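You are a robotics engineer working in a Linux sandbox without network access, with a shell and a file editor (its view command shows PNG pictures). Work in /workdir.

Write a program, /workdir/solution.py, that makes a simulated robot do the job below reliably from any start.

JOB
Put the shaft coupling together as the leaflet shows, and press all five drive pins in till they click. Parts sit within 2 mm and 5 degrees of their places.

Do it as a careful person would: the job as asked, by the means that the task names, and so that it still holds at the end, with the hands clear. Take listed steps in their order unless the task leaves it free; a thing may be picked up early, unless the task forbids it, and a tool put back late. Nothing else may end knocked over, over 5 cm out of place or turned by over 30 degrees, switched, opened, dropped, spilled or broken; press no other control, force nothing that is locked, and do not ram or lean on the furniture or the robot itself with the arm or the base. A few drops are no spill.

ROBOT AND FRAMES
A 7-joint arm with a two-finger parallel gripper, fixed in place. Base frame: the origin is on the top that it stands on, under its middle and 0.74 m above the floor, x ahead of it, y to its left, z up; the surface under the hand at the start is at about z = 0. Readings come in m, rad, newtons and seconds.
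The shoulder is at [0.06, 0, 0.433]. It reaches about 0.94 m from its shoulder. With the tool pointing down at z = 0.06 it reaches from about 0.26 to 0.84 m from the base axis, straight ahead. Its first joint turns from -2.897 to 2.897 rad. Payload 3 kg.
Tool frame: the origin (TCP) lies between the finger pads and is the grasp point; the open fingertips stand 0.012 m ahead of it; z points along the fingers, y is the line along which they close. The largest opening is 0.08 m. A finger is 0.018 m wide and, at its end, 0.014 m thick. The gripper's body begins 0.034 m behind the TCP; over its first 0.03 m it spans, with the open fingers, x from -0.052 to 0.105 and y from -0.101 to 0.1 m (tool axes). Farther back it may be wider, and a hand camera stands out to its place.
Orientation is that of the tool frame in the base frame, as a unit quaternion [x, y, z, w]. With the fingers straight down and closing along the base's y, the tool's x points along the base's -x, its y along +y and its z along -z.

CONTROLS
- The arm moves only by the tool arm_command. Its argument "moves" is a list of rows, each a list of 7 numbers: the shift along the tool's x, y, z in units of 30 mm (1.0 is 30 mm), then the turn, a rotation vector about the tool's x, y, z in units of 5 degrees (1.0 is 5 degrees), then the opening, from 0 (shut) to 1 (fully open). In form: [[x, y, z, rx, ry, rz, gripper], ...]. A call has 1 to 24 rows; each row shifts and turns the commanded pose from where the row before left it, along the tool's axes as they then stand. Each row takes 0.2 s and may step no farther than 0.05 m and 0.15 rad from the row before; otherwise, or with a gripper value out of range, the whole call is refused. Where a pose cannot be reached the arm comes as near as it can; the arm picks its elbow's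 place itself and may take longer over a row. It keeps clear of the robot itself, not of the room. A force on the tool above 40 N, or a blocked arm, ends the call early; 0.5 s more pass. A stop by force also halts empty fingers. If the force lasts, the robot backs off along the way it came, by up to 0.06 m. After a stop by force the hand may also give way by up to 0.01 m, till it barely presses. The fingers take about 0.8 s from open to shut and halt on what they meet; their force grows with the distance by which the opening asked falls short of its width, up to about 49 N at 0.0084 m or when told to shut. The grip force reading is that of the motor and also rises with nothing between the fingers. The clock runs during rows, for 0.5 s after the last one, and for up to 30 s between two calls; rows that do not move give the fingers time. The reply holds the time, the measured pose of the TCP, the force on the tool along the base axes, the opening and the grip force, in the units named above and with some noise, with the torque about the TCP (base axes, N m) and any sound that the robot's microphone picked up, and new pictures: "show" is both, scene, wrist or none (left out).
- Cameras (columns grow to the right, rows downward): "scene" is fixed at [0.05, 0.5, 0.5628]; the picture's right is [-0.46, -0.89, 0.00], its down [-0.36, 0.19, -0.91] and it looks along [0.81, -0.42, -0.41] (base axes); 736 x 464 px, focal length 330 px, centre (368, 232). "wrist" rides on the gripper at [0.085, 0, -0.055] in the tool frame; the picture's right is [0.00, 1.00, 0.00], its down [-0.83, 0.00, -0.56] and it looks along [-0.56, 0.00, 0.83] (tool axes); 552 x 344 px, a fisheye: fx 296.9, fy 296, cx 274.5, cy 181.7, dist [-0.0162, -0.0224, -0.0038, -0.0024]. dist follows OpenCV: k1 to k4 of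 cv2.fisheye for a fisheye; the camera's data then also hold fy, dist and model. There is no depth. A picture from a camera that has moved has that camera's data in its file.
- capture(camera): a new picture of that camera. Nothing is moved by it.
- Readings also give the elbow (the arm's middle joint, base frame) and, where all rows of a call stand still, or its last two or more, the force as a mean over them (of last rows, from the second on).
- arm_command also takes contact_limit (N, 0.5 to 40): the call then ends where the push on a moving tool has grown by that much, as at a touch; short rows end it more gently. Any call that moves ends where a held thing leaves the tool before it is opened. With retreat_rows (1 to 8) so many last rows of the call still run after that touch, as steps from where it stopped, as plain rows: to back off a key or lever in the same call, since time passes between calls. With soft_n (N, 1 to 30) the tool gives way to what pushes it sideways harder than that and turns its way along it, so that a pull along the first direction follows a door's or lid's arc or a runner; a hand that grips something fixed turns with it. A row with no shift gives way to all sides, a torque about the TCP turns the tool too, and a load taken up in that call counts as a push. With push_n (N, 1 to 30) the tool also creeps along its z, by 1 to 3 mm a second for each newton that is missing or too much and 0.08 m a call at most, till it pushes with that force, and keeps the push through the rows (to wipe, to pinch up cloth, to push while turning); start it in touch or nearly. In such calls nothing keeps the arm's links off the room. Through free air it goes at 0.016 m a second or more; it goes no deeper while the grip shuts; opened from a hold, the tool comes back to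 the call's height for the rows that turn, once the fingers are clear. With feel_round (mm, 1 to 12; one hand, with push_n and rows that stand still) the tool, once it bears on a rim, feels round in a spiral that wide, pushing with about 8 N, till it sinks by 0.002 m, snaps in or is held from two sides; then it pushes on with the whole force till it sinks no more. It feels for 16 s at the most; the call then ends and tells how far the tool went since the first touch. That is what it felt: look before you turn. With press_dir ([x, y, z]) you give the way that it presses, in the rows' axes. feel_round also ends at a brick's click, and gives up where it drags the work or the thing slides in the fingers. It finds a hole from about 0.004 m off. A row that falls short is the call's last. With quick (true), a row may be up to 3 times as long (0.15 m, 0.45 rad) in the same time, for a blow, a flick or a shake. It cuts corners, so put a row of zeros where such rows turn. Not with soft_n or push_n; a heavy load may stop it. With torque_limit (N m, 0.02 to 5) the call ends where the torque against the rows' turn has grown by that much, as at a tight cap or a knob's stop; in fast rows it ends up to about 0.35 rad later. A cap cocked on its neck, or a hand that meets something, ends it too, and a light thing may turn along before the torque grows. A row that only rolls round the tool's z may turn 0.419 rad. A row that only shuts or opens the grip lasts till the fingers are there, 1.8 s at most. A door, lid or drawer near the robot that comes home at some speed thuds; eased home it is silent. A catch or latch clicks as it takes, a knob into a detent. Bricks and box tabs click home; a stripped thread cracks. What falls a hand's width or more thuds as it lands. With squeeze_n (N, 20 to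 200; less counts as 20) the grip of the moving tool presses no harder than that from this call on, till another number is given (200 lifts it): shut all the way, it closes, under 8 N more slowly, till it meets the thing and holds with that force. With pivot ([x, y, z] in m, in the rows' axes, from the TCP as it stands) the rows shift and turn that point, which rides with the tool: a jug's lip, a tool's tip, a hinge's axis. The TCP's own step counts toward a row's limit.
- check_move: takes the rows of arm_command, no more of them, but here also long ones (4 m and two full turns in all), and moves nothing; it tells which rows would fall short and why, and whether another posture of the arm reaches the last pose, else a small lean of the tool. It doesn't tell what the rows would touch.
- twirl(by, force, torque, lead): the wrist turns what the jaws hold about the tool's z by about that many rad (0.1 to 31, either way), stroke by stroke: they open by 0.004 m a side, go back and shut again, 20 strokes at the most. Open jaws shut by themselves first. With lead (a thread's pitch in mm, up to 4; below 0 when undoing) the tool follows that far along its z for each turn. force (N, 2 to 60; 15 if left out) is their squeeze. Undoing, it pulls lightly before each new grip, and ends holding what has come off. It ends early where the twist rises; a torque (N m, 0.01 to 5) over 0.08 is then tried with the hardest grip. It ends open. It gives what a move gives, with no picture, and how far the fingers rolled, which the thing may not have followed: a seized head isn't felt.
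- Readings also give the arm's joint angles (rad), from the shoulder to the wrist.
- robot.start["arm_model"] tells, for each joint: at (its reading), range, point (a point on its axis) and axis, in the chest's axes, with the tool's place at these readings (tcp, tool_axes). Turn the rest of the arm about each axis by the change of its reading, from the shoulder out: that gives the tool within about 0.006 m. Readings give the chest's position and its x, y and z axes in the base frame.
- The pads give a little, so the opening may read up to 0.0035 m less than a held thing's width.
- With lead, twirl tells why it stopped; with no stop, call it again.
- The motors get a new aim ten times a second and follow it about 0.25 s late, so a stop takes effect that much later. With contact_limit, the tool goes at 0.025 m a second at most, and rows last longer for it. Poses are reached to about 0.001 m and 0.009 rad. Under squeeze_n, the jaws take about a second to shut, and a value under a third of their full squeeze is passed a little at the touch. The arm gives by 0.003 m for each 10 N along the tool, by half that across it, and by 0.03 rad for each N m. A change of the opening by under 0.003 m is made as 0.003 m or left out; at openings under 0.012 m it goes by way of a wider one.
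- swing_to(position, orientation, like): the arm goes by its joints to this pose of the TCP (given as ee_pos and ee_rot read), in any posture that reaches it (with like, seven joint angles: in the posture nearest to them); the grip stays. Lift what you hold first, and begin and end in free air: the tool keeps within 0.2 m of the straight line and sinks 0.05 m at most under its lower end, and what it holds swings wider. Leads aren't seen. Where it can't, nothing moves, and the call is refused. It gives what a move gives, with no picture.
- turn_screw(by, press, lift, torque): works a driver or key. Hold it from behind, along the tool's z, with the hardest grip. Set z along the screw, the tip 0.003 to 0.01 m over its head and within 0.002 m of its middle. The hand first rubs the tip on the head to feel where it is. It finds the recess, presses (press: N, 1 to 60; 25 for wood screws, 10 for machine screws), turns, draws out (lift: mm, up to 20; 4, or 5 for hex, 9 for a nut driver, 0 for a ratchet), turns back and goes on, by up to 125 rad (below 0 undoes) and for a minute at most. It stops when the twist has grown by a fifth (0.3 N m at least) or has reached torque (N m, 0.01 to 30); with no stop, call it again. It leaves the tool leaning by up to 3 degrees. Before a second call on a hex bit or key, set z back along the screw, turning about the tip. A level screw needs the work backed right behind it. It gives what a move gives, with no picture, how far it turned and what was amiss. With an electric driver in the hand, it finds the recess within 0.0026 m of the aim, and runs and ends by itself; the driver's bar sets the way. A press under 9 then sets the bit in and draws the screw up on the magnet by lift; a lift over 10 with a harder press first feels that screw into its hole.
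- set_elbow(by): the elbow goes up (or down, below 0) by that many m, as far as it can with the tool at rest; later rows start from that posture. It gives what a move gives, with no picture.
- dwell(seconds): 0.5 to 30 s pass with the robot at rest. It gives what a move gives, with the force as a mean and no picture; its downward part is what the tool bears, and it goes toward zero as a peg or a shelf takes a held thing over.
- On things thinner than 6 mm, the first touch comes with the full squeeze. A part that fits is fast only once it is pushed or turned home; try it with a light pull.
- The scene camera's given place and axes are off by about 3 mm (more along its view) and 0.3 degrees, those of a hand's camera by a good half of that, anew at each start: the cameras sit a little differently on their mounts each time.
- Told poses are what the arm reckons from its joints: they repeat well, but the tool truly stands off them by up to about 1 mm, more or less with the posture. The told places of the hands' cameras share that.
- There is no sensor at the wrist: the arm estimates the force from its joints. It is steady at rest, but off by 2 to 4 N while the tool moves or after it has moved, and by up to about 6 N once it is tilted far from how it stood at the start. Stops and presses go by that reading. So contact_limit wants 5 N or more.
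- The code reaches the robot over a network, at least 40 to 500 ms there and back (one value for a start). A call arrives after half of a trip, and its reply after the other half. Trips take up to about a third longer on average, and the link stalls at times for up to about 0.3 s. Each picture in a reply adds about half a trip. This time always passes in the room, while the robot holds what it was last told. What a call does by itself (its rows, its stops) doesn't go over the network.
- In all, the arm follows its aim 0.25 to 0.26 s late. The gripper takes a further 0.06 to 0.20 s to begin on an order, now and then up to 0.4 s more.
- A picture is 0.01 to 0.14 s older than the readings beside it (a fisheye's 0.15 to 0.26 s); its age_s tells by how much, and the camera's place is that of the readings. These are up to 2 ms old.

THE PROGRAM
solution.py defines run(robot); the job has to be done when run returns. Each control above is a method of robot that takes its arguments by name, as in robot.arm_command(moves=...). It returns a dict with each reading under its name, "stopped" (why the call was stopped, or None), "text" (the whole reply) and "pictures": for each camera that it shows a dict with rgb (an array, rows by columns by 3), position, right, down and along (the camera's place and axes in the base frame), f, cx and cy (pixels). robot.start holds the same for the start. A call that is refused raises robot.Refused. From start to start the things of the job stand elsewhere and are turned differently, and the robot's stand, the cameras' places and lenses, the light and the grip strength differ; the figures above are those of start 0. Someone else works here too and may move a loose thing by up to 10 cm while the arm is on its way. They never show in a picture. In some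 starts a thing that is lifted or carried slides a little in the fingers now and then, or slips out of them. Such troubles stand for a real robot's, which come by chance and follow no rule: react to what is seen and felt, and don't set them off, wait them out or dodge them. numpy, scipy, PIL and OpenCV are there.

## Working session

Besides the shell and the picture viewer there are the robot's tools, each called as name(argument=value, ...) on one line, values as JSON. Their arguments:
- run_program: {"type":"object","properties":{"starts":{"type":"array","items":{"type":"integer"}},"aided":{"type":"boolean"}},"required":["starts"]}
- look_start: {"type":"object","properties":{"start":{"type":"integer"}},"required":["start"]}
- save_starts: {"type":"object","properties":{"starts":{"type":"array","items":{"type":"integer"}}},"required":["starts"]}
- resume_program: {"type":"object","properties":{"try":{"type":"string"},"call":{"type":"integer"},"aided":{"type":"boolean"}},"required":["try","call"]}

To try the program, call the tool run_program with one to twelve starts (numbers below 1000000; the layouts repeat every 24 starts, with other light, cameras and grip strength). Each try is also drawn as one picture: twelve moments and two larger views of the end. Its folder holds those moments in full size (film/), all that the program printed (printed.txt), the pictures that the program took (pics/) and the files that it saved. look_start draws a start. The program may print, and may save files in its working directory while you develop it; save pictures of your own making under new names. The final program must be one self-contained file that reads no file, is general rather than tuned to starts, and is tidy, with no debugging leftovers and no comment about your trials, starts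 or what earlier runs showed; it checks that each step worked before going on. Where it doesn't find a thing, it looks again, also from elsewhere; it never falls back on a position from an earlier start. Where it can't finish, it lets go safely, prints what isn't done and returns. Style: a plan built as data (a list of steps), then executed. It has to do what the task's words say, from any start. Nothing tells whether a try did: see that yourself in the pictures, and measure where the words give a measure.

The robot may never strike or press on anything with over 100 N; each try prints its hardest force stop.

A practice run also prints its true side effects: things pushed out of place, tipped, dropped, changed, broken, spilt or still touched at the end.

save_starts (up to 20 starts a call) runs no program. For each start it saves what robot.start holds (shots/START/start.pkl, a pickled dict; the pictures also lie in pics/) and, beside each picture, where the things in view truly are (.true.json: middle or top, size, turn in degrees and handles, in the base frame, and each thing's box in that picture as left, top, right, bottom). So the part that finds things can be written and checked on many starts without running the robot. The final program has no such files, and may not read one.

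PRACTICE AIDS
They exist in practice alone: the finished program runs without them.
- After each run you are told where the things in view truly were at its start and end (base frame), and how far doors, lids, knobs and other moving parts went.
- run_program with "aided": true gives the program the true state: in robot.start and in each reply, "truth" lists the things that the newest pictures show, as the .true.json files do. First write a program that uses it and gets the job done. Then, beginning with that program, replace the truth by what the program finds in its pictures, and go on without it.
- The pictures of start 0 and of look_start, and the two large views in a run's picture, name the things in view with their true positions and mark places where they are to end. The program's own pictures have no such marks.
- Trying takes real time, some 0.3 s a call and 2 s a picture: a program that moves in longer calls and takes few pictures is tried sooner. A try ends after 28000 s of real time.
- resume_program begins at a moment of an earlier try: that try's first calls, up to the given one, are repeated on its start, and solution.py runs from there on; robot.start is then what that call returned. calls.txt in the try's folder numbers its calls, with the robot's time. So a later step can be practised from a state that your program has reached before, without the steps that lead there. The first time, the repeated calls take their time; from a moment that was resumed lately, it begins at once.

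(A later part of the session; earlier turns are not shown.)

View /workdir/pics/a.png

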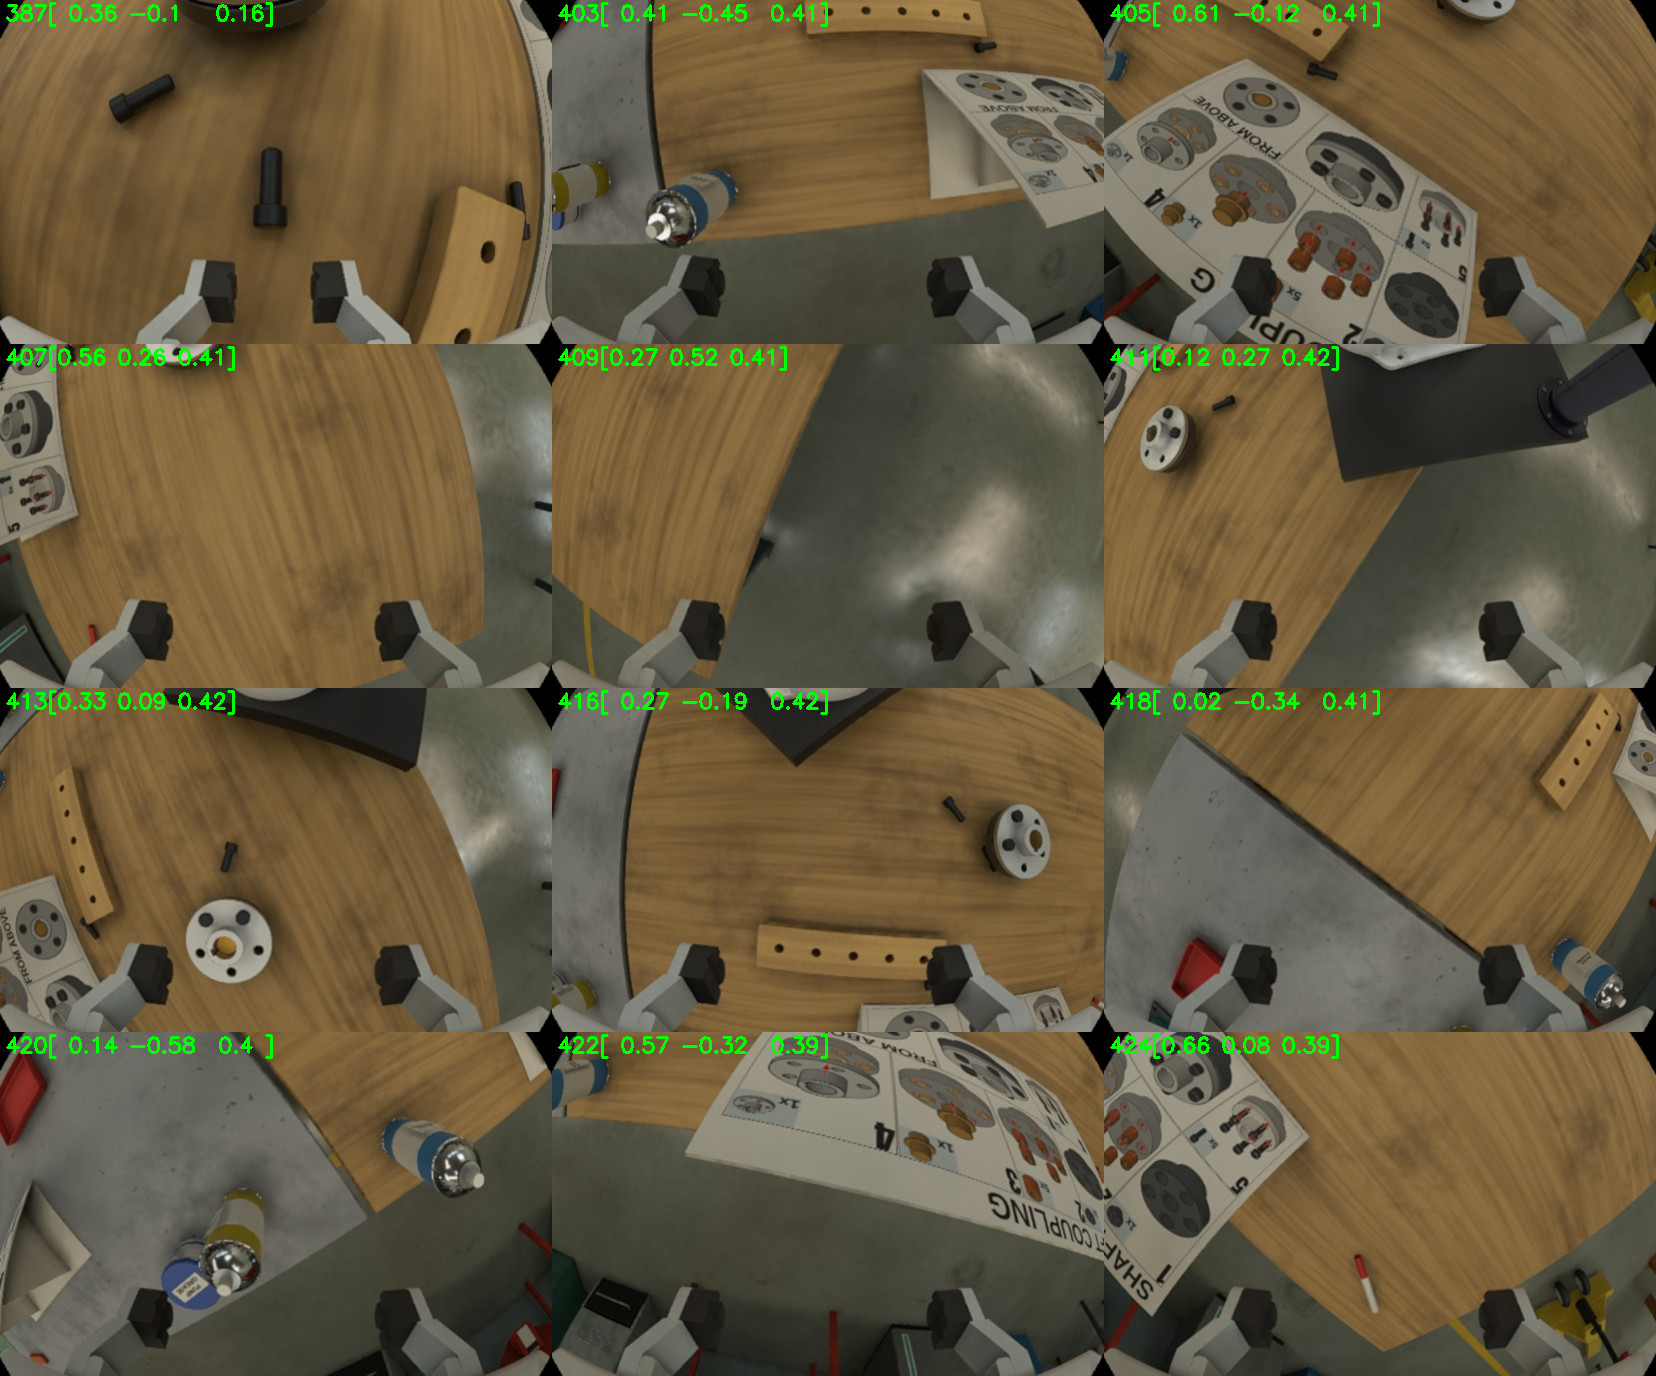

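```bash
cd /workdir && md5sum solution.py dev/solution_030.py && wc -l solution.py src/*.py && cat /tmp/v112.py && ls runs | tail -15
```

```text
0e2be2c234ab2742863141f094b9edc7  solution.py
0e2be2c234ab2742863141f094b9edc7  dev/solution_030.py
  1911 solution.py
   240 src/10_shapes.py
   102 src/20_view.py
   128 src/30_fit.py
   217 src/40_find.py
   158 src/50_arm.py
   464 src/60_plan.py
   602 src/70_job.py
  3822 total
import sys; sys.path.insert(0,'/workdir/dev')
from common import *
import json
m=module('70'); globals().update(m.__dict__)
fs=sorted(glob.glob('/workdir/runs/030_start112/pics/*_wrist.png'))
def mk(f):
    p=json.load(open(f[:-3]+'json')); p['rgb']=cv2.imread(f)[...,::-1].copy(); return p
P=[mk(f) for f in fs]
wood=wood_colour(P[1:8]); M=shift(0.085,0,-0.055); M[:3,:3]=np.array([[0,1,0],[-.829,0,-.559],[-.559,0,.829]]).T
def view(k,o=0.08): return View(P[k],campose(P[k])@inverse(M),o,wood,np.zeros(6))
if __name__=='__main__':
    ims=[]
    for k in range(56,len(fs)):
        e=np.array(P[k]['position'])
        if e[2]>0.35 and e[1]>-0.05 or len(ims)>=24: continue
        v=view(k); c=v.project(np.array([[.44,.02,0.02]]))[0]
        if not(20<c[0]<530 and 10<c[1]<330) or (e[2]<.35 and e[1]>0.06): continue
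        s=3 if e[2]>.3 else 1.5
        im=cv2.getRectSubPix(cv2.resize(v.rgb[...,::-1].copy(),None,fx=s,fy=s,interpolation=cv2.INTER_CUBIC),(260,260),tuple((c*s).tolist()))
        cv2.putText(im,f'{k} '+str(np.round(e,2)),(3,15),0,.5,(0,255,0),1); ims.append(im)
    sheet(ims,6)
028_start86
029_start44
029_start86
030_start108
030_start109
030_start110
030_start111
030_start112
030_start113
030_start114
030_start115
030_start116
030_start117
030_start118
030_start119
```

```bash
cd /workdir && cat src/70_job.py
```

```text
# ---------------------------------------------------------------------------------------------
# The job
# ---------------------------------------------------------------------------------------------

SURVEY_HEIGHT = 0.33
SURVEY_ROUNDS = [   # azimuth (degrees), reach and lean (degrees); the second round only if something is missing
    [(-40, 0.62, 24), (0, 0.62, 24), (40, 0.62, 24), (80, 0.62, 24), (90, 0.32, 34), (30, 0.32, 34), (-30, 0.32, 34)],
    [(-85, 0.40, 24), (-70, 0.66, 10), (-20, 0.68, 5), (20, 0.68, 5), (60, 0.68, 5), (110, 0.66, 10), (125, 0.42, 24)],
]
LOOKS = [   # for close views: cost, distance from the TCP to the thing, lean (degrees)
    (0.0, 0.085, 0), (0.6, 0.085, 17), (1.2, 0.085, 34), (0.5, 0.085, -15),
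    (2.0, 0.125, 0), (2.4, 0.125, 25), (2.8, 0.125, 45), (3.2, 0.125, -30),
]
PROBES = [  # sideways offsets to try, per look at the hole
    np.vstack([np.zeros((1, 3)), ring(0.0014, 0, 4)]),
    np.vstack([np.zeros((1, 3)), ring(0.0020, 0, 4, 45 * DEG), ring(0.0030, 0, 4)]),
]
TOUCH_N, INSERT_N, NUDGE_N, PRESS_N = 12, 10, 18, 37
FOUND, LIKELY, CERTAIN = 0.4, 0.6, 0.8  # shares of a thing's outline that show where they are expected
TOPPLING = shift(z=0.004) @ turn(1, 40 * DEG)   # how to let go of an upright pin so that it ends lying


class Job:
    def __init__(self, robot):
        self.arm, self.bench = Arm(robot), Bench()
        self.planner = Planner(self.bench, self.arm)
        self.wood, self.mount_error = None, np.zeros(6)
        self.steel = None
        self.held = self.grip = None
        self.pressed = []
        self.surveys, self.shots = 0, []

    @property
    def top(self):
        """The upper half of what is assembled so far."""
        return next((alloy for alloy in self.bench.all("alloy") if alloy.slot), self.steel)

    # --- Getting about -----------------------------------------------------------------------

    def swing_along(self, start, end, longest):
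        """Swing in stretches short enough to stay on the way that was checked, and shorter if the robot refuses."""
        stops = np.linspace(start, end, int(np.abs(end - start).max() / longest) + 2)
        for before, joints in zip(stops, stops[1:]):
            try:
                self.arm.swing(self.planner.kinematics.forward(joints[None])[0][0], joints)
            except Refusal:
                if longest < 0.5:
                    raise
                self.swing_along(before, joints, min(np.abs(joints - before).max() / 2.5, 0.4))

    def travel(self, end):
        load = None if self.held is None else load_spheres(self.held, self.grip)
        for _ in range(4):
            with suppress(Refusal):
                for via in self.planner.way(end, load, self.held):
                    self.swing_along(self.arm.joints, via, 1.1)
                return
            self.planner.refused.append(np.array([self.arm.joints, via]))
        raise Impasse("the robot finds no way there")

    def hover(self, stance):
        try:
            self.travel(stance.joints)
        except Impasse:
            self.planner.barred.append(stance.work)
            raise
        self.require_reached(stance, stance.hover, 0.006)

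    def require_reached(self, stance, pose, tolerance):
        distance, angle = gap(self.arm.tool, pose)
        if distance > tolerance or angle > 4 * DEG:
            self.planner.barred.append(stance.work)
            raise Setback(f"the arm stays {distance * 1000:.0f} mm short of a pose")

    def lower(self, pose, heights):
        """Come down on a pose in stages, each of which corrects the sideways error of the one before."""
        for height in heights:
            self.arm.glide(shift(z=height) @ pose, contact_limit=TOUCH_N)

    def withdraw(self, lift):
        start = self.arm.tool
        self.arm.glide(shift(z=lift) @ start, stride=0.008)
        self.arm.glide(hovering(start, lift))

    # --- Looking -----------------------------------------------------------------------------

    def view(self):
        picture = self.arm.picture()
        if self.held is not None:
            self.held.pose = self.arm.tool @ inverse(self.grip.pose)
        return View(picture, self.arm.tool, self.arm.opening, self.wood, self.mount_error)

    def survey(self):
        """Map the bench from high up, each time from slightly different places."""
        self.arm.set_jaws(FULL_OPENING)
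        if not self.surveys:
            self.arm.glide(shift(z=max(SURVEY_HEIGHT + 0.01 - self.arm.tool[2, 3], 0)) @ self.arm.tool)
        swerve, thorough, self.shots = (0, 12, -12)[self.surveys % 3], self.surveys % 3 == 2, []
        self.surveys += 1
        for stations in SURVEY_ROUNDS:
            for azimuth, reach, lean in stations:
                tool = (shift(0.06) @ turn(2, (azimuth + swerve) * DEG) @ spot(reach, 0, np.pi, SURVEY_HEIGHT)
                        @ pointing(lean * DEG))[None]
                joints, cost = self.planner.postures(tool, tool)
                if cost[0] < np.inf:
                    with suppress(Impasse):
                        self.travel(joints[0])
                        self.shots.append((self.arm.picture(), self.arm.tool, self.arm.opening))
            if not self.shots:
                raise Setback("no way up to look over the bench")
            self.wood = wood_colour([shot[0] for shot in self.shots])
            self.read_map()
            if self.steel and not thorough and not any(map(self.missing, HANDLING)):
                return
        if self.steel is None:
            raise Setback("the steel half isn't in sight")

    def missing(self, kind):
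        return (HANDLING[kind].count if kind in HANDLING else 1) - len(self.bench.all(kind))

    def overview(self):
        return Search([View(*shot, self.wood, self.mount_error) for shot in self.shots])

    def read_map(self):
        """Find everything anew in the pictures of the last survey, except what sits in the coupling."""
        bench, search = self.bench, self.overview()
        bench.inland = bench_map(search)
        bench.things = bench.riders(self.steel) if self.steel else []

        def find(pattern, most=1):
            return search.find(pattern, most, lambda at: map_lookup(bench.inland, at) > 0.02)

        bench.leaflet = next(iter(find(PATTERNS["leaflet"])), None)
        for pose in find(PATTERNS["alloy"].raised(COLLAR_TOP) if bench.all("alloy") else PATTERNS["steel"]):
            if self.steel is None:
                self.steel = Thing("steel", shift(*pose[:2, 3]))
                bench.things.append(self.steel)
            moved = (pose - self.steel.pose)[:2, 3]
            if np.linalg.norm(moved) > 0.007:
                bench.relocate(self.steel, shift(*moved) @ self.steel.pose)
        for thing in bench.things:
            search.blank(apply(thing.pose, thing.shape.skin()), 2)
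        for name in ("alloy", "block", "plug", "bush", "pin", "lying plug", "lying bush"):
            kind = PATTERNS[name].kind
            bench.things += [Thing(kind, pose) for pose in find(PATTERNS[name], self.missing(kind))]
        bench.posts = np.zeros((0, 3))
        posts = clutter(search, bench.inland)
        bench.posts = posts[bench.distance(posts * [1, 1, 0] + 0.03 * UP) > 0.012]

    def search_on_top_of(self, stand, kind):
        """Look for parts of a kind that have landed on the coupling or the block."""
        level, search = stand.pose[2, 3] + stand.shape.holes[-1][2], self.overview()
        for thing in self.bench.all(kind):
            search.blank(apply(thing.pose, thing.shape.skin()))

        def over_stand(places):
            below = np.column_stack([places, np.full(len(places), level - 0.005)])
            return distance_to(stand.shape, apply(inverse(stand.pose), below)) < 0

        for pattern in PATTERNS.values():
            if pattern.kind == kind:
                poses = search.find(pattern.raised(level), self.missing(kind), over_stand)
                self.bench.things += [Thing(kind, pose, floor=level) for pose in poses]

    def look_down_on(self, thing, count):
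        """Close views of a thing from as many different sides."""
        self.arm.set_jaws(FULL_OPENING)
        height = max(rider.pose[2, 3] + rider.shape.length for rider in self.bench.riders(thing))
        top = shift(*thing.pose[:2, 3], height)
        rated = []
        for cost, back, tilt in LOOKS:
            works = top @ SPINS @ pointing(tilt * DEG) @ shift(z=HOVER - back)
            sight = apply(works @ shift(z=-HOVER), np.linspace([0.085, 0, -0.055], [0.02, 0, back - 0.035], 6))
            stances = self.planner.stances(works[self.bench.distance(sight).min(1) > 0.02], 0.0, FULL_OPENING)
            rated += [(stance.cost + cost, stance) for stance in stances]
        if not rated:
            raise Setback(f"no way to look at the {thing.kind}")
        views = []

        def rating(option):
            apart = min((gap(option[1].hover, view.tool)[1] for view in views), default=0.0)
            return option[0] - 2 * min(apart, 1.9) + 0.03 * np.abs(option[1].joints - self.arm.joints).sum()

        for _ in range(count):
            self.hover(min(rated, key=rating)[1])
            views.append(self.view())
        return views

    def best_fit(self, thing, views, guesses, reach, twist):
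        """The best (pose, support) from guesses that may be shifted by reach and turned by twist."""
        def refined(trial):
            spin = twist * (trial.lying or trial.kind in ("steel", "alloy", "block"))
            sink, lean = (0.003, 8 * DEG) if thing.floor or trial.leaning else (0.0005, 0.0)
            return fit(trial, views, self.bench.but(thing), [reach / 2, reach / 2, sink, lean, lean, spin / 2],
                       search=[reach, reach, 0, 0, 0, spin])

        return max((refined(replace(thing, pose=guess)) for guess in guesses), key=lambda result: result[1])

    def fit_level(self, thing, views, reach, twist, guess=None):
        """The pose of a thing that rests as before, but may be shifted by reach and turned by twist."""
        pose, support = self.best_fit(thing, views, [thing.pose if guess is None else guess], reach, twist)
        if support < FOUND:
            raise Setback(f"the {thing.kind} isn't where it was")
        return pose

    def fit_half(self, half, views):
        """The pose of a coupling half whose turn isn't known, to a fifth of a turn."""
        return self.fit_level(half, views, 0.012, 8 * DEG, half.pose @ turn(2, bolt_circle_turn(half, views)))

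    def turn_to_keyway(self, half, views):
        angle = keyway(half, views)
        if angle is None:
            raise Setback(f"the keyway of the {half.kind} half doesn't show clearly")
        half.pose = half.pose @ turn(2, angle)

    def study_steel(self):
        """Measure the steel half from three sides, which also tells how the camera sits on its mount."""
        steel = self.steel
        views = self.look_down_on(steel, 3)
        steel.pose = self.fit_half(steel, views[:1])
        seen_at = np.concatenate([self.fit_level(steel, [view], 0.012, 3 * DEG)[:2, 3] for view in views])
        rows = np.vstack([np.hstack([np.eye(2), -view.tool[:2, :2]]) for view in views])
        x, y, *error = np.linalg.solve(rows.T @ rows + np.diag([0, 0, 0.05, 0.05]), rows.T @ seen_at)
        steel.pose = spot(x, y, steel.yaw)
        self.mount_error[:2] += error
        for view in views:
            view.remount(self.mount_error)
        steel.pose, support = fit(steel, views, self.bench.but(steel), [0.005, 0.005, 0, 0, 0, 2 * DEG],
                                  mount_error=self.mount_error)
        if support < FOUND:
            self.mount_error[:] = 0
            raise Setback("the pictures of the steel half don't agree")
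        self.turn_to_keyway(steel, views)
        self.read_map()

    def spot_anew(self, thing, view):
        """Where a thing's colours show on the bench near its last known place; else that place."""
        search = Search([view])
        for other in self.bench.but(thing):
            search.blank(apply(other.pose, other.shape.skin()))
        name = "lying " + thing.kind if thing.lying and thing.kind != "pin" else thing.kind
        finds = search.find(PATTERNS[name], 2, lambda at: np.linalg.norm(at - thing.middle[:2], axis=1) < 0.12)
        pose = min(finds, key=lambda pose: gap(pose, thing.pose)[0], default=thing.pose)
        return pose if thing.lying else spot(*pose[:2, 3], thing.yaw)

    def fit_loose(self, thing, view):
        """The pose of a loose thing, which may have been moved or rest in another way than was thought."""
        spotted = thing if thing.floor else replace(thing, pose=self.spot_anew(thing, view))
        guesses = [spotted.pose, thing.pose]
        if thing.lying:     # a half hidden part may have been found end for end
            guesses.append(nudge(spotted.pose, np.append(np.zeros(3), np.pi * UP), spotted.middle))
        pose, support = self.best_fit(thing, [view], guesses, 0.006, 8 * DEG)
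        if support < CERTAIN:
            other = self.best_fit(thing, [view], guesses + spotted.rests(), 0.012, 10 * DEG)
            if other[1] > max(support + 0.1, LIKELY):
                pose, support = other
        if support < (LIKELY if thing.floor else FOUND):
            raise Setback(f"the {thing.kind} isn't where it was")
        if thing.kind == "bush" and pose[:3, 2] @ (thing.pose[:3, 2] + 5 * UP) < 0:
            return pose @ shift(z=thing.shape.length) @ turn(0, np.pi)     # its ends are alike
        return pose

    def fit_seated(self, thing, view, needs=FOUND):
        """The pose of a thing that should be in its slot, where it may lean or stand proud."""
        lean = {"pin": 4, "alloy": 1}.get(thing.kind, 2) * DEG
        twist = 3 * DEG * (thing.kind == "alloy")
        pose, support = fit(thing, [view], self.bench.but(thing), [0.001, 0.001, 0.003, lean, lean, twist],
                            search=[0.002, 0.002, 0.008, 0, 0, twist])
        if support < needs or not shows_top(replace(thing, pose=pose), view):
            raise Setback(f"the {thing.kind} doesn't show in its place")
        return pose

    def locate(self, thing, view):
        thing.pose = self.fit_seated(thing, view) if thing.slot else self.fit_loose(thing, view)

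    def measure_grip(self, view):
        """Allow for how the held part really sits between the pads, in case it has slid."""
        thing, axes = self.held, view.tool[:3, :3]
        lean, twist = (2 if thing.kind == "pin" else 0.7) * DEG, 2 * DEG * (thing.kind == "alloy")
        steady = fit(thing, [view], [], [0.0007, 0.0008, 0.001, 0, lean, twist], axes, search=[0, 0.002, 0, 0, 0, 0])
        slid = fit(thing, [view], [], [0.003, 0.0008, 0.004, 0, 5 * DEG, twist], axes,
                   search=[0.008, 0.002, 0.008, 0, 15 * DEG, twist])
        thing.pose, support = slid if slid[1] > steady[1] + 0.25 else steady
        if support < FOUND:
            raise Setback(f"the {thing.kind} doesn't show between the fingers")
< truncated lines 288-297 >
...           raise Setback(f"the {self.held.kind} isn't between the fingers")

    def pick(self, transfer):
        """Pick the thing up; False if things turn out to lie otherwise, which calls for a new plan."""
        thing, grip = transfer.thing, transfer.grip
        self.arm.set_jaws(grip.opening)
        self.hover(transfer.pick)
        view = self.view()
        self.locate(thing, view)
        work = thing.pose @ grip.pose
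        for other in self.bench.but(thing):
            if other.slot is None and distance_to(other.shape, apply(inverse(other.pose), [work[:3, 3]]))[0] < 0.05:
                with suppress(Setback):
                    self.bench.relocate(other, self.fit_level(other, [view], 0.004, 2 * DEG))
        distance, angle = gap(work, transfer.pick.work)
        room = self.bench.room(work, finger_spheres(grip.opening), thing)[0]
        if distance > 0.005 or angle > 8 * DEG or room < -0.0015:
            return False
        self.lower(work, (max(transfer.pick.lift, 0.02), 0.005, 0.0))
        self.require_reached(transfer.pick, work, 0.003)
        miss = inverse(work) @ self.arm.tool
        self.arm.set_jaws(0.0)
        self.held, self.grip = thing, replace(grip, pose=grip.pose @ shift(miss[0, 3], 0, miss[2, 3]))
        thing.slot, thing.done, thing.floor = None, False, 0.0
        self.require_held()
        self.withdraw(transfer.pick.lift)
        return True

    def draw_out(self, thing):
        """Have a close look at a thing that can't be lifted where it is, and drag it into the open if that is so."""
        self.locate(thing, self.look_down_on(thing, 1)[0])
        if self.planner.awkwardness(thing) < np.inf:
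            return
        stance, hold, opening = self.planner.drag(thing)
        self.arm.set_jaws(opening)
        self.hover(stance)
        self.lower(stance.work, (0.02, 0.005, 0.0))
        self.arm.move(hold, stride=0.004, contact_limit=TOUCH_N)
        self.arm.set_jaws(0.0)
        in_hand = inverse(self.arm.tool) @ thing.pose
        self.arm.move(stance.work, stride=0.004, contact_limit=NUDGE_N)
        thing.pose = self.arm.tool @ in_hand
        self.arm.set_jaws(opening)
        if thing.on_its_head:   # a finger pushes it over
            self.arm.glide(shift(z=0.025) @ self.arm.tool, stride=0.008)
            self.arm.move(self.arm.tool @ shift(y=opening / 2 + 0.012), stride=0.004, contact_limit=TOUCH_N)
            thing.pose = spot(*self.arm.tool[:2, 3], heading(-hold[:3, 1])) @ laid_down(thing.kind)
        self.withdraw(stance.lift)

    def insert(self, work, way_in, lift, offsets):
        """Lead the held part into its slot, trying beside the aim if it lands on the rim."""
        self.lower(work, [lift])
        for offset in apply(turn(2, heading(work[:3, 1])), offsets):
            aim = shift(*offset) @ work
            self.arm.glide(shift(z=way_in + 0.006) @ aim, stride=0.005)
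            self.lower(aim, [way_in + 0.0025])
            self.arm.move(aim, stride=0.0015, contact_limit=INSERT_N)
            self.require_held()
            if self.arm.tool[2, 3] - aim[2, 3] < HANDLING[self.held.kind].short:
                return True
            self.arm.glide(shift(z=0.004) @ self.arm.tool, stride=0.004)
        self.arm.glide(shift(z=lift) @ work)
        return False

    def mate(self, stance, slot, spin):
        """Measure both the held part and its host, and bring them together."""
        aside = HANDLING[self.held.kind].aside
        for look, offsets in enumerate(PROBES):
            if aside or look:
                self.arm.glide(hovering(stance.work, stance.lift, aside))
            view = self.view()
            self.require_held()
            self.measure_grip(view)
            self.bench.relocate(slot.host, self.fit_level(slot.host, [view], 0.007, 4 * DEG))
            if self.insert(release_pose(slot, spin, self.grip), entry(slot, self.grip), stance.lift, offsets):
                return
        raise Setback(f"the {self.held.kind} doesn't go in")

    def place(self, stance, slot, spin):
        self.hover(stance)
        if slot.host is None:
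            self.lower(stance.work, [stance.lift])
            self.arm.move(shift(z=0.0007) @ stance.work, stride=0.002, contact_limit=INSERT_N)
            self.require_held()
        else:
            self.mate(stance, slot, spin)
        self.arm.set_jaws(self.grip.width + 0.010)
        self.held.pose, self.held.slot = slot.pose @ spin, slot if slot.host else None
        self.held = None
        self.withdraw(stance.lift)

    def bear_down(self, work, force):
        """Push with a growing force, which is then kept up, till the work pose is reached; False if it isn't."""
        clicks, push = self.arm.clicks, 0.0
        for _ in range(45):
            push = self.arm.sink(np.clip((force - push) * 0.00015, -0.001, 0.003))
            clicked = self.arm.clicks > clicks
            arrived = self.arm.tool[2, 3] - work[2, 3] < (0.004 if clicked else 0.002)
            if push is None or arrived and push > force * (0.4 if clicked else 0.7):
                break
        return arrived

    def push_down(self, thing, seat, force):
        """Push a thing down with the shut fingertips; returns whether it got to its seat."""
        self.arm.set_jaws(0.0)
        top, lift = shift(*seat[:3, 3] + thing.shape.length * UP), thing.pose[2, 3] - seat[2, 3] + 0.008
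        rated = [(stance.cost + 3 * abs(tilt), stance) for tilt in np.array([0, 12, -12, 25, -22, 35]) * DEG
                 for stance in self.planner.stances(
                     top @ SPINS @ pointing(tilt) @ shift(0.009 * np.sign(tilt), 0, -0.012), lift, 0.0, thing)]
        if not rated:
            raise Setback(f"no way to reach the top of the {thing.kind}")
        stance = min(rated, key=lambda pair: pair[0] + 0.05 * np.abs(pair[1].joints - self.arm.joints).sum())[1]
        self.hover(stance)
        host = self.fit_level(thing.host, [self.view()], 0.004, 3 * DEG)
        work = shift(*(host - thing.host.pose)[:2, 3]) @ stance.work
        self.bench.relocate(thing.host, host)
        for _ in range(3):
            self.lower(work, (lift, lift - 0.004))
            seated = self.bear_down(work, force)
            self.arm.glide(shift(z=lift) @ self.arm.tool, stride=0.008)
            if seated:
                thing.pose = shift(z=seat[2, 3] - thing.slot.pose[2, 3]) @ thing.slot.pose
                break
        else:
            self.planner.barred.append(stance.work)
        self.arm.glide(stance.hover)
        return seated

    # --- Steps -------------------------------------------------------------------------------

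    def open_slots(self, kind):
        if kind == "bush":
            slots = [Slot(shift(x, y, POCKET_FLOOR), self.steel, hole, STEEL_TOP - POCKET_FLOOR)
                     for hole, (x, y) in enumerate(BOLT_CIRCLE)]
        elif kind == "pin":
            slots = [Slot(shift(x, y, PIN_LOOSE), self.top, hole, FLANGE - PIN_LOOSE, HUB_LIFT)
                     for hole, (x, y) in enumerate(BOLT_CIRCLE)]
        else:
            slots = [Slot(shift(z=STEEL_TOP - SPIGOT if kind == "plug" else COLLAR_TOP), self.steel, 0, SPIGOT)]
        taken = [thing.slot.hole for thing in self.bench.all(kind) if thing.done]
        return [slot for slot in slots if slot.hole not in taken]

    def hardest_first(self, slots):
        """Pin holes in the order of filling: those that a leaning hand reaches well stay free the longest."""
        pin = Thing("pin", laid_down("pin"))
        rated = self.planner.places(pin, standing_grips(pin)[0][1], slots)
        return sorted(slots, key=lambda slot: -min((s.cost for s, at, _ in rated if at is slot), default=np.inf))

    def make_room(self):
        """Move away the pins that would be hard to get at beside the finished coupling."""
        later = Planner(self.bench.plus(Thing("alloy", self.open_slots("alloy")[0].pose)), self.arm)
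        for pin in self.bench.all("pin"):
            for _ in range(3):
                awkward = later.awkwardness(pin) if gap(pin.pose, self.steel.pose)[0] < 0.25 else 0.0
                if awkward < 3.5 or awkward < self.planner.awkwardness(pin) + 1.0:
                    break
                transfer = self.planner.transfer([pin], self.planner.stopovers(pin, lying=True))
                if transfer is not None and self.pick(transfer):
                    self.place(transfer.place, transfer.slot, transfer.spin)

    def seat(self, kind, count):
        """Bring parts of this kind into their places until so many are there."""
        for _ in range(10):
            waiting = [thing for thing in self.bench.all(kind) if not thing.done]
            if len(self.bench.all(kind)) - len(waiting) >= count:
                return
            if not waiting:
                raise Setback(f"no {kind} in sight")
            goals, halfway = self.open_slots(kind), []
            if kind == "pin":
                waiting = [pin for pin in waiting if pin.slot] or waiting
                goal, *halfway = self.hardest_first(goals)
                goals = [goal]
            if kind == "alloy":
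                views = self.look_down_on(waiting[0], 1)
                waiting[0].pose = self.fit_half(waiting[0], views)
                self.turn_to_keyway(waiting[0], views)
            transfer = self.planner.next_transfer(waiting, goals, halfway)
            if transfer is None:
                if self.planner.awkwardness(waiting[0]) < np.inf or waiting[0].slot:
                    raise Setback(f"no way to take a {kind} to its place")
                self.draw_out(waiting[0])
            elif self.pick(transfer):
                self.place(transfer.place, transfer.slot, transfer.spin)
                if transfer.slot in goals:
                    self.check_seat(transfer.thing, self.view())
        raise Setback(f"the {kind} doesn't get to its place")

    def check_seat(self, thing, view):
        """Count the thing as done if it sits as it should, or a push gets it there; else it will be set again."""
        seat, pose = thing.pose, self.fit_seated(thing, view)
        if thing.kind == "alloy":
            yaw = heading(pose[:3, 0])
            thing.done = gap(pose, seat)[0] < 0.002 and abs(wrap(yaw - thing.yaw)) < 1.2 * DEG
            thing.pose = spot(*pose[:2, 3], yaw, seat[2, 3]) if thing.done else pose
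        elif thing.kind != "pin" and pose[2, 3] - seat[2, 3] > 0.003:
            thing.pose = pose
            thing.done = self.push_down(thing, seat, NUDGE_N)
        else:
            thing.done = True

    def press(self, count):
        """Press pins home until so many have clicked."""
        while len(self.pressed) < count:
            self.seat("pin", len(self.pressed) + 1)
            pin = next(pin for pin in self.bench.all("pin") if pin.done and pin not in self.pressed)
            if not self.push_down(pin, shift(z=PIN_HOME - PIN_LOOSE) @ pin.slot.pose, PRESS_N):
                raise Setback("the pin doesn't click home")
            self.pressed.append(pin)

    def move_clear(self):
        self.look_down_on(self.steel, 1)
        self.arm.glide(shift(z=0.08) @ self.arm.tool)

    # --- When a step fails -------------------------------------------------------------------

    def let_go(self):
        """Get the hand off the work, and set down whatever it holds on a free spot."""
        if self.held is not None and not self.holding():
            self.arm.set_jaws(self.grip.opening)
            self.held = None
        thing = self.held
        self.arm.move(shift(z=0.03) @ self.arm.tool, stride=0.008)
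        if thing is not None:
            thing.pose = self.arm.tool @ inverse(self.grip.pose)
            upright, lying = np.eye(4), laid_down(thing.kind)
            for rest in {"alloy": [upright], "pin": [lying, TOPPLING]}.get(thing.kind, [upright, lying]):
                options = self.planner.places(thing, self.grip, self.planner.bench_slots(thing, rest))
                if options:
                    self.place(*options[0])
                    return
            raise Setback(f"no place to set the {thing.kind} down")

    def take_stock(self, kind, views):
        """See afresh which of the open slots for a kind hold a part."""
        self.bench.things = [t for t in self.bench.things if t.kind != kind or t.done or t.slot is None]
        stock = []
        for slot in self.open_slots(kind):
            thing = Thing(kind, slot.pose, slot)
            for view in views if all(shows_top(thing, view) for view in views) else []:
                with suppress(Setback):
                    self.fit_seated(thing, view, LIKELY)
                    stock.append(thing)
                    break
        self.bench.things += stock
        return stock

    def recover(self):
        """Put down what is held, and find out anew where everything is."""
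        self.let_go()
        self.survey()
        views = self.look_down_on(self.steel, 2)
        due = next(kind for kind in HANDLING if kind == "pin" or self.open_slots(kind))
        if due != "alloy" or not self.take_stock(due, views):
            self.bench.relocate(self.top, self.fit_half(self.top, views))
        stock = self.take_stock(due, views)
        self.read_map()
        for stand in [self.top] + self.bench.all("block"):
            self.search_on_top_of(stand, due)
        for thing in stock if due in ("bush", "plug") else []:
            self.check_seat(thing, views[-1])


@dataclass
class Step:
    words: str
    action: callable
    arguments: tuple = ()


PLAN = [
    Step("map the bench", Job.survey),
    Step("measure the steel half and its keyway", Job.study_steel),
    Step("move away pins that the coupling would hem in", Job.make_room),
    *[Step(f"put bush {n} into a pocket", Job.seat, ("bush", n)) for n in range(1, 6)],
    Step("put the plug into the bore", Job.seat, ("plug", 1)),
    Step("put the alloy half on, keyway over keyway", Job.seat, ("alloy", 1)),
    *[step for n in range(1, 6) for step in (Step(f"set pin {n} into its hole", Job.seat, ("pin", n)),
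                                             Step(f"press pin {n} till it clicks", Job.press, (n,)))],
    Step("move clear", Job.move_clear),
]
ATTEMPTS = 9


def carry_out(job, step):
    for attempt in range(ATTEMPTS):
        try:
            if attempt:
                job.recover()
            step.action(job, *step.arguments)
            return True
        except Setback as setback:
            print(f"{step.words}: {setback}")
    return False


def run(robot):
    job = Job(robot)
    for index, step in enumerate(PLAN):
        if not carry_out(job, step):
            with suppress(Setback):
                job.let_go()
                job.arm.glide(shift(z=0.08) @ job.arm.tool)
            print("Not done: " + "; ".join(step.words for step in PLAN[index:]))
            return
    print("The coupling is assembled and all five pins have clicked.")
```

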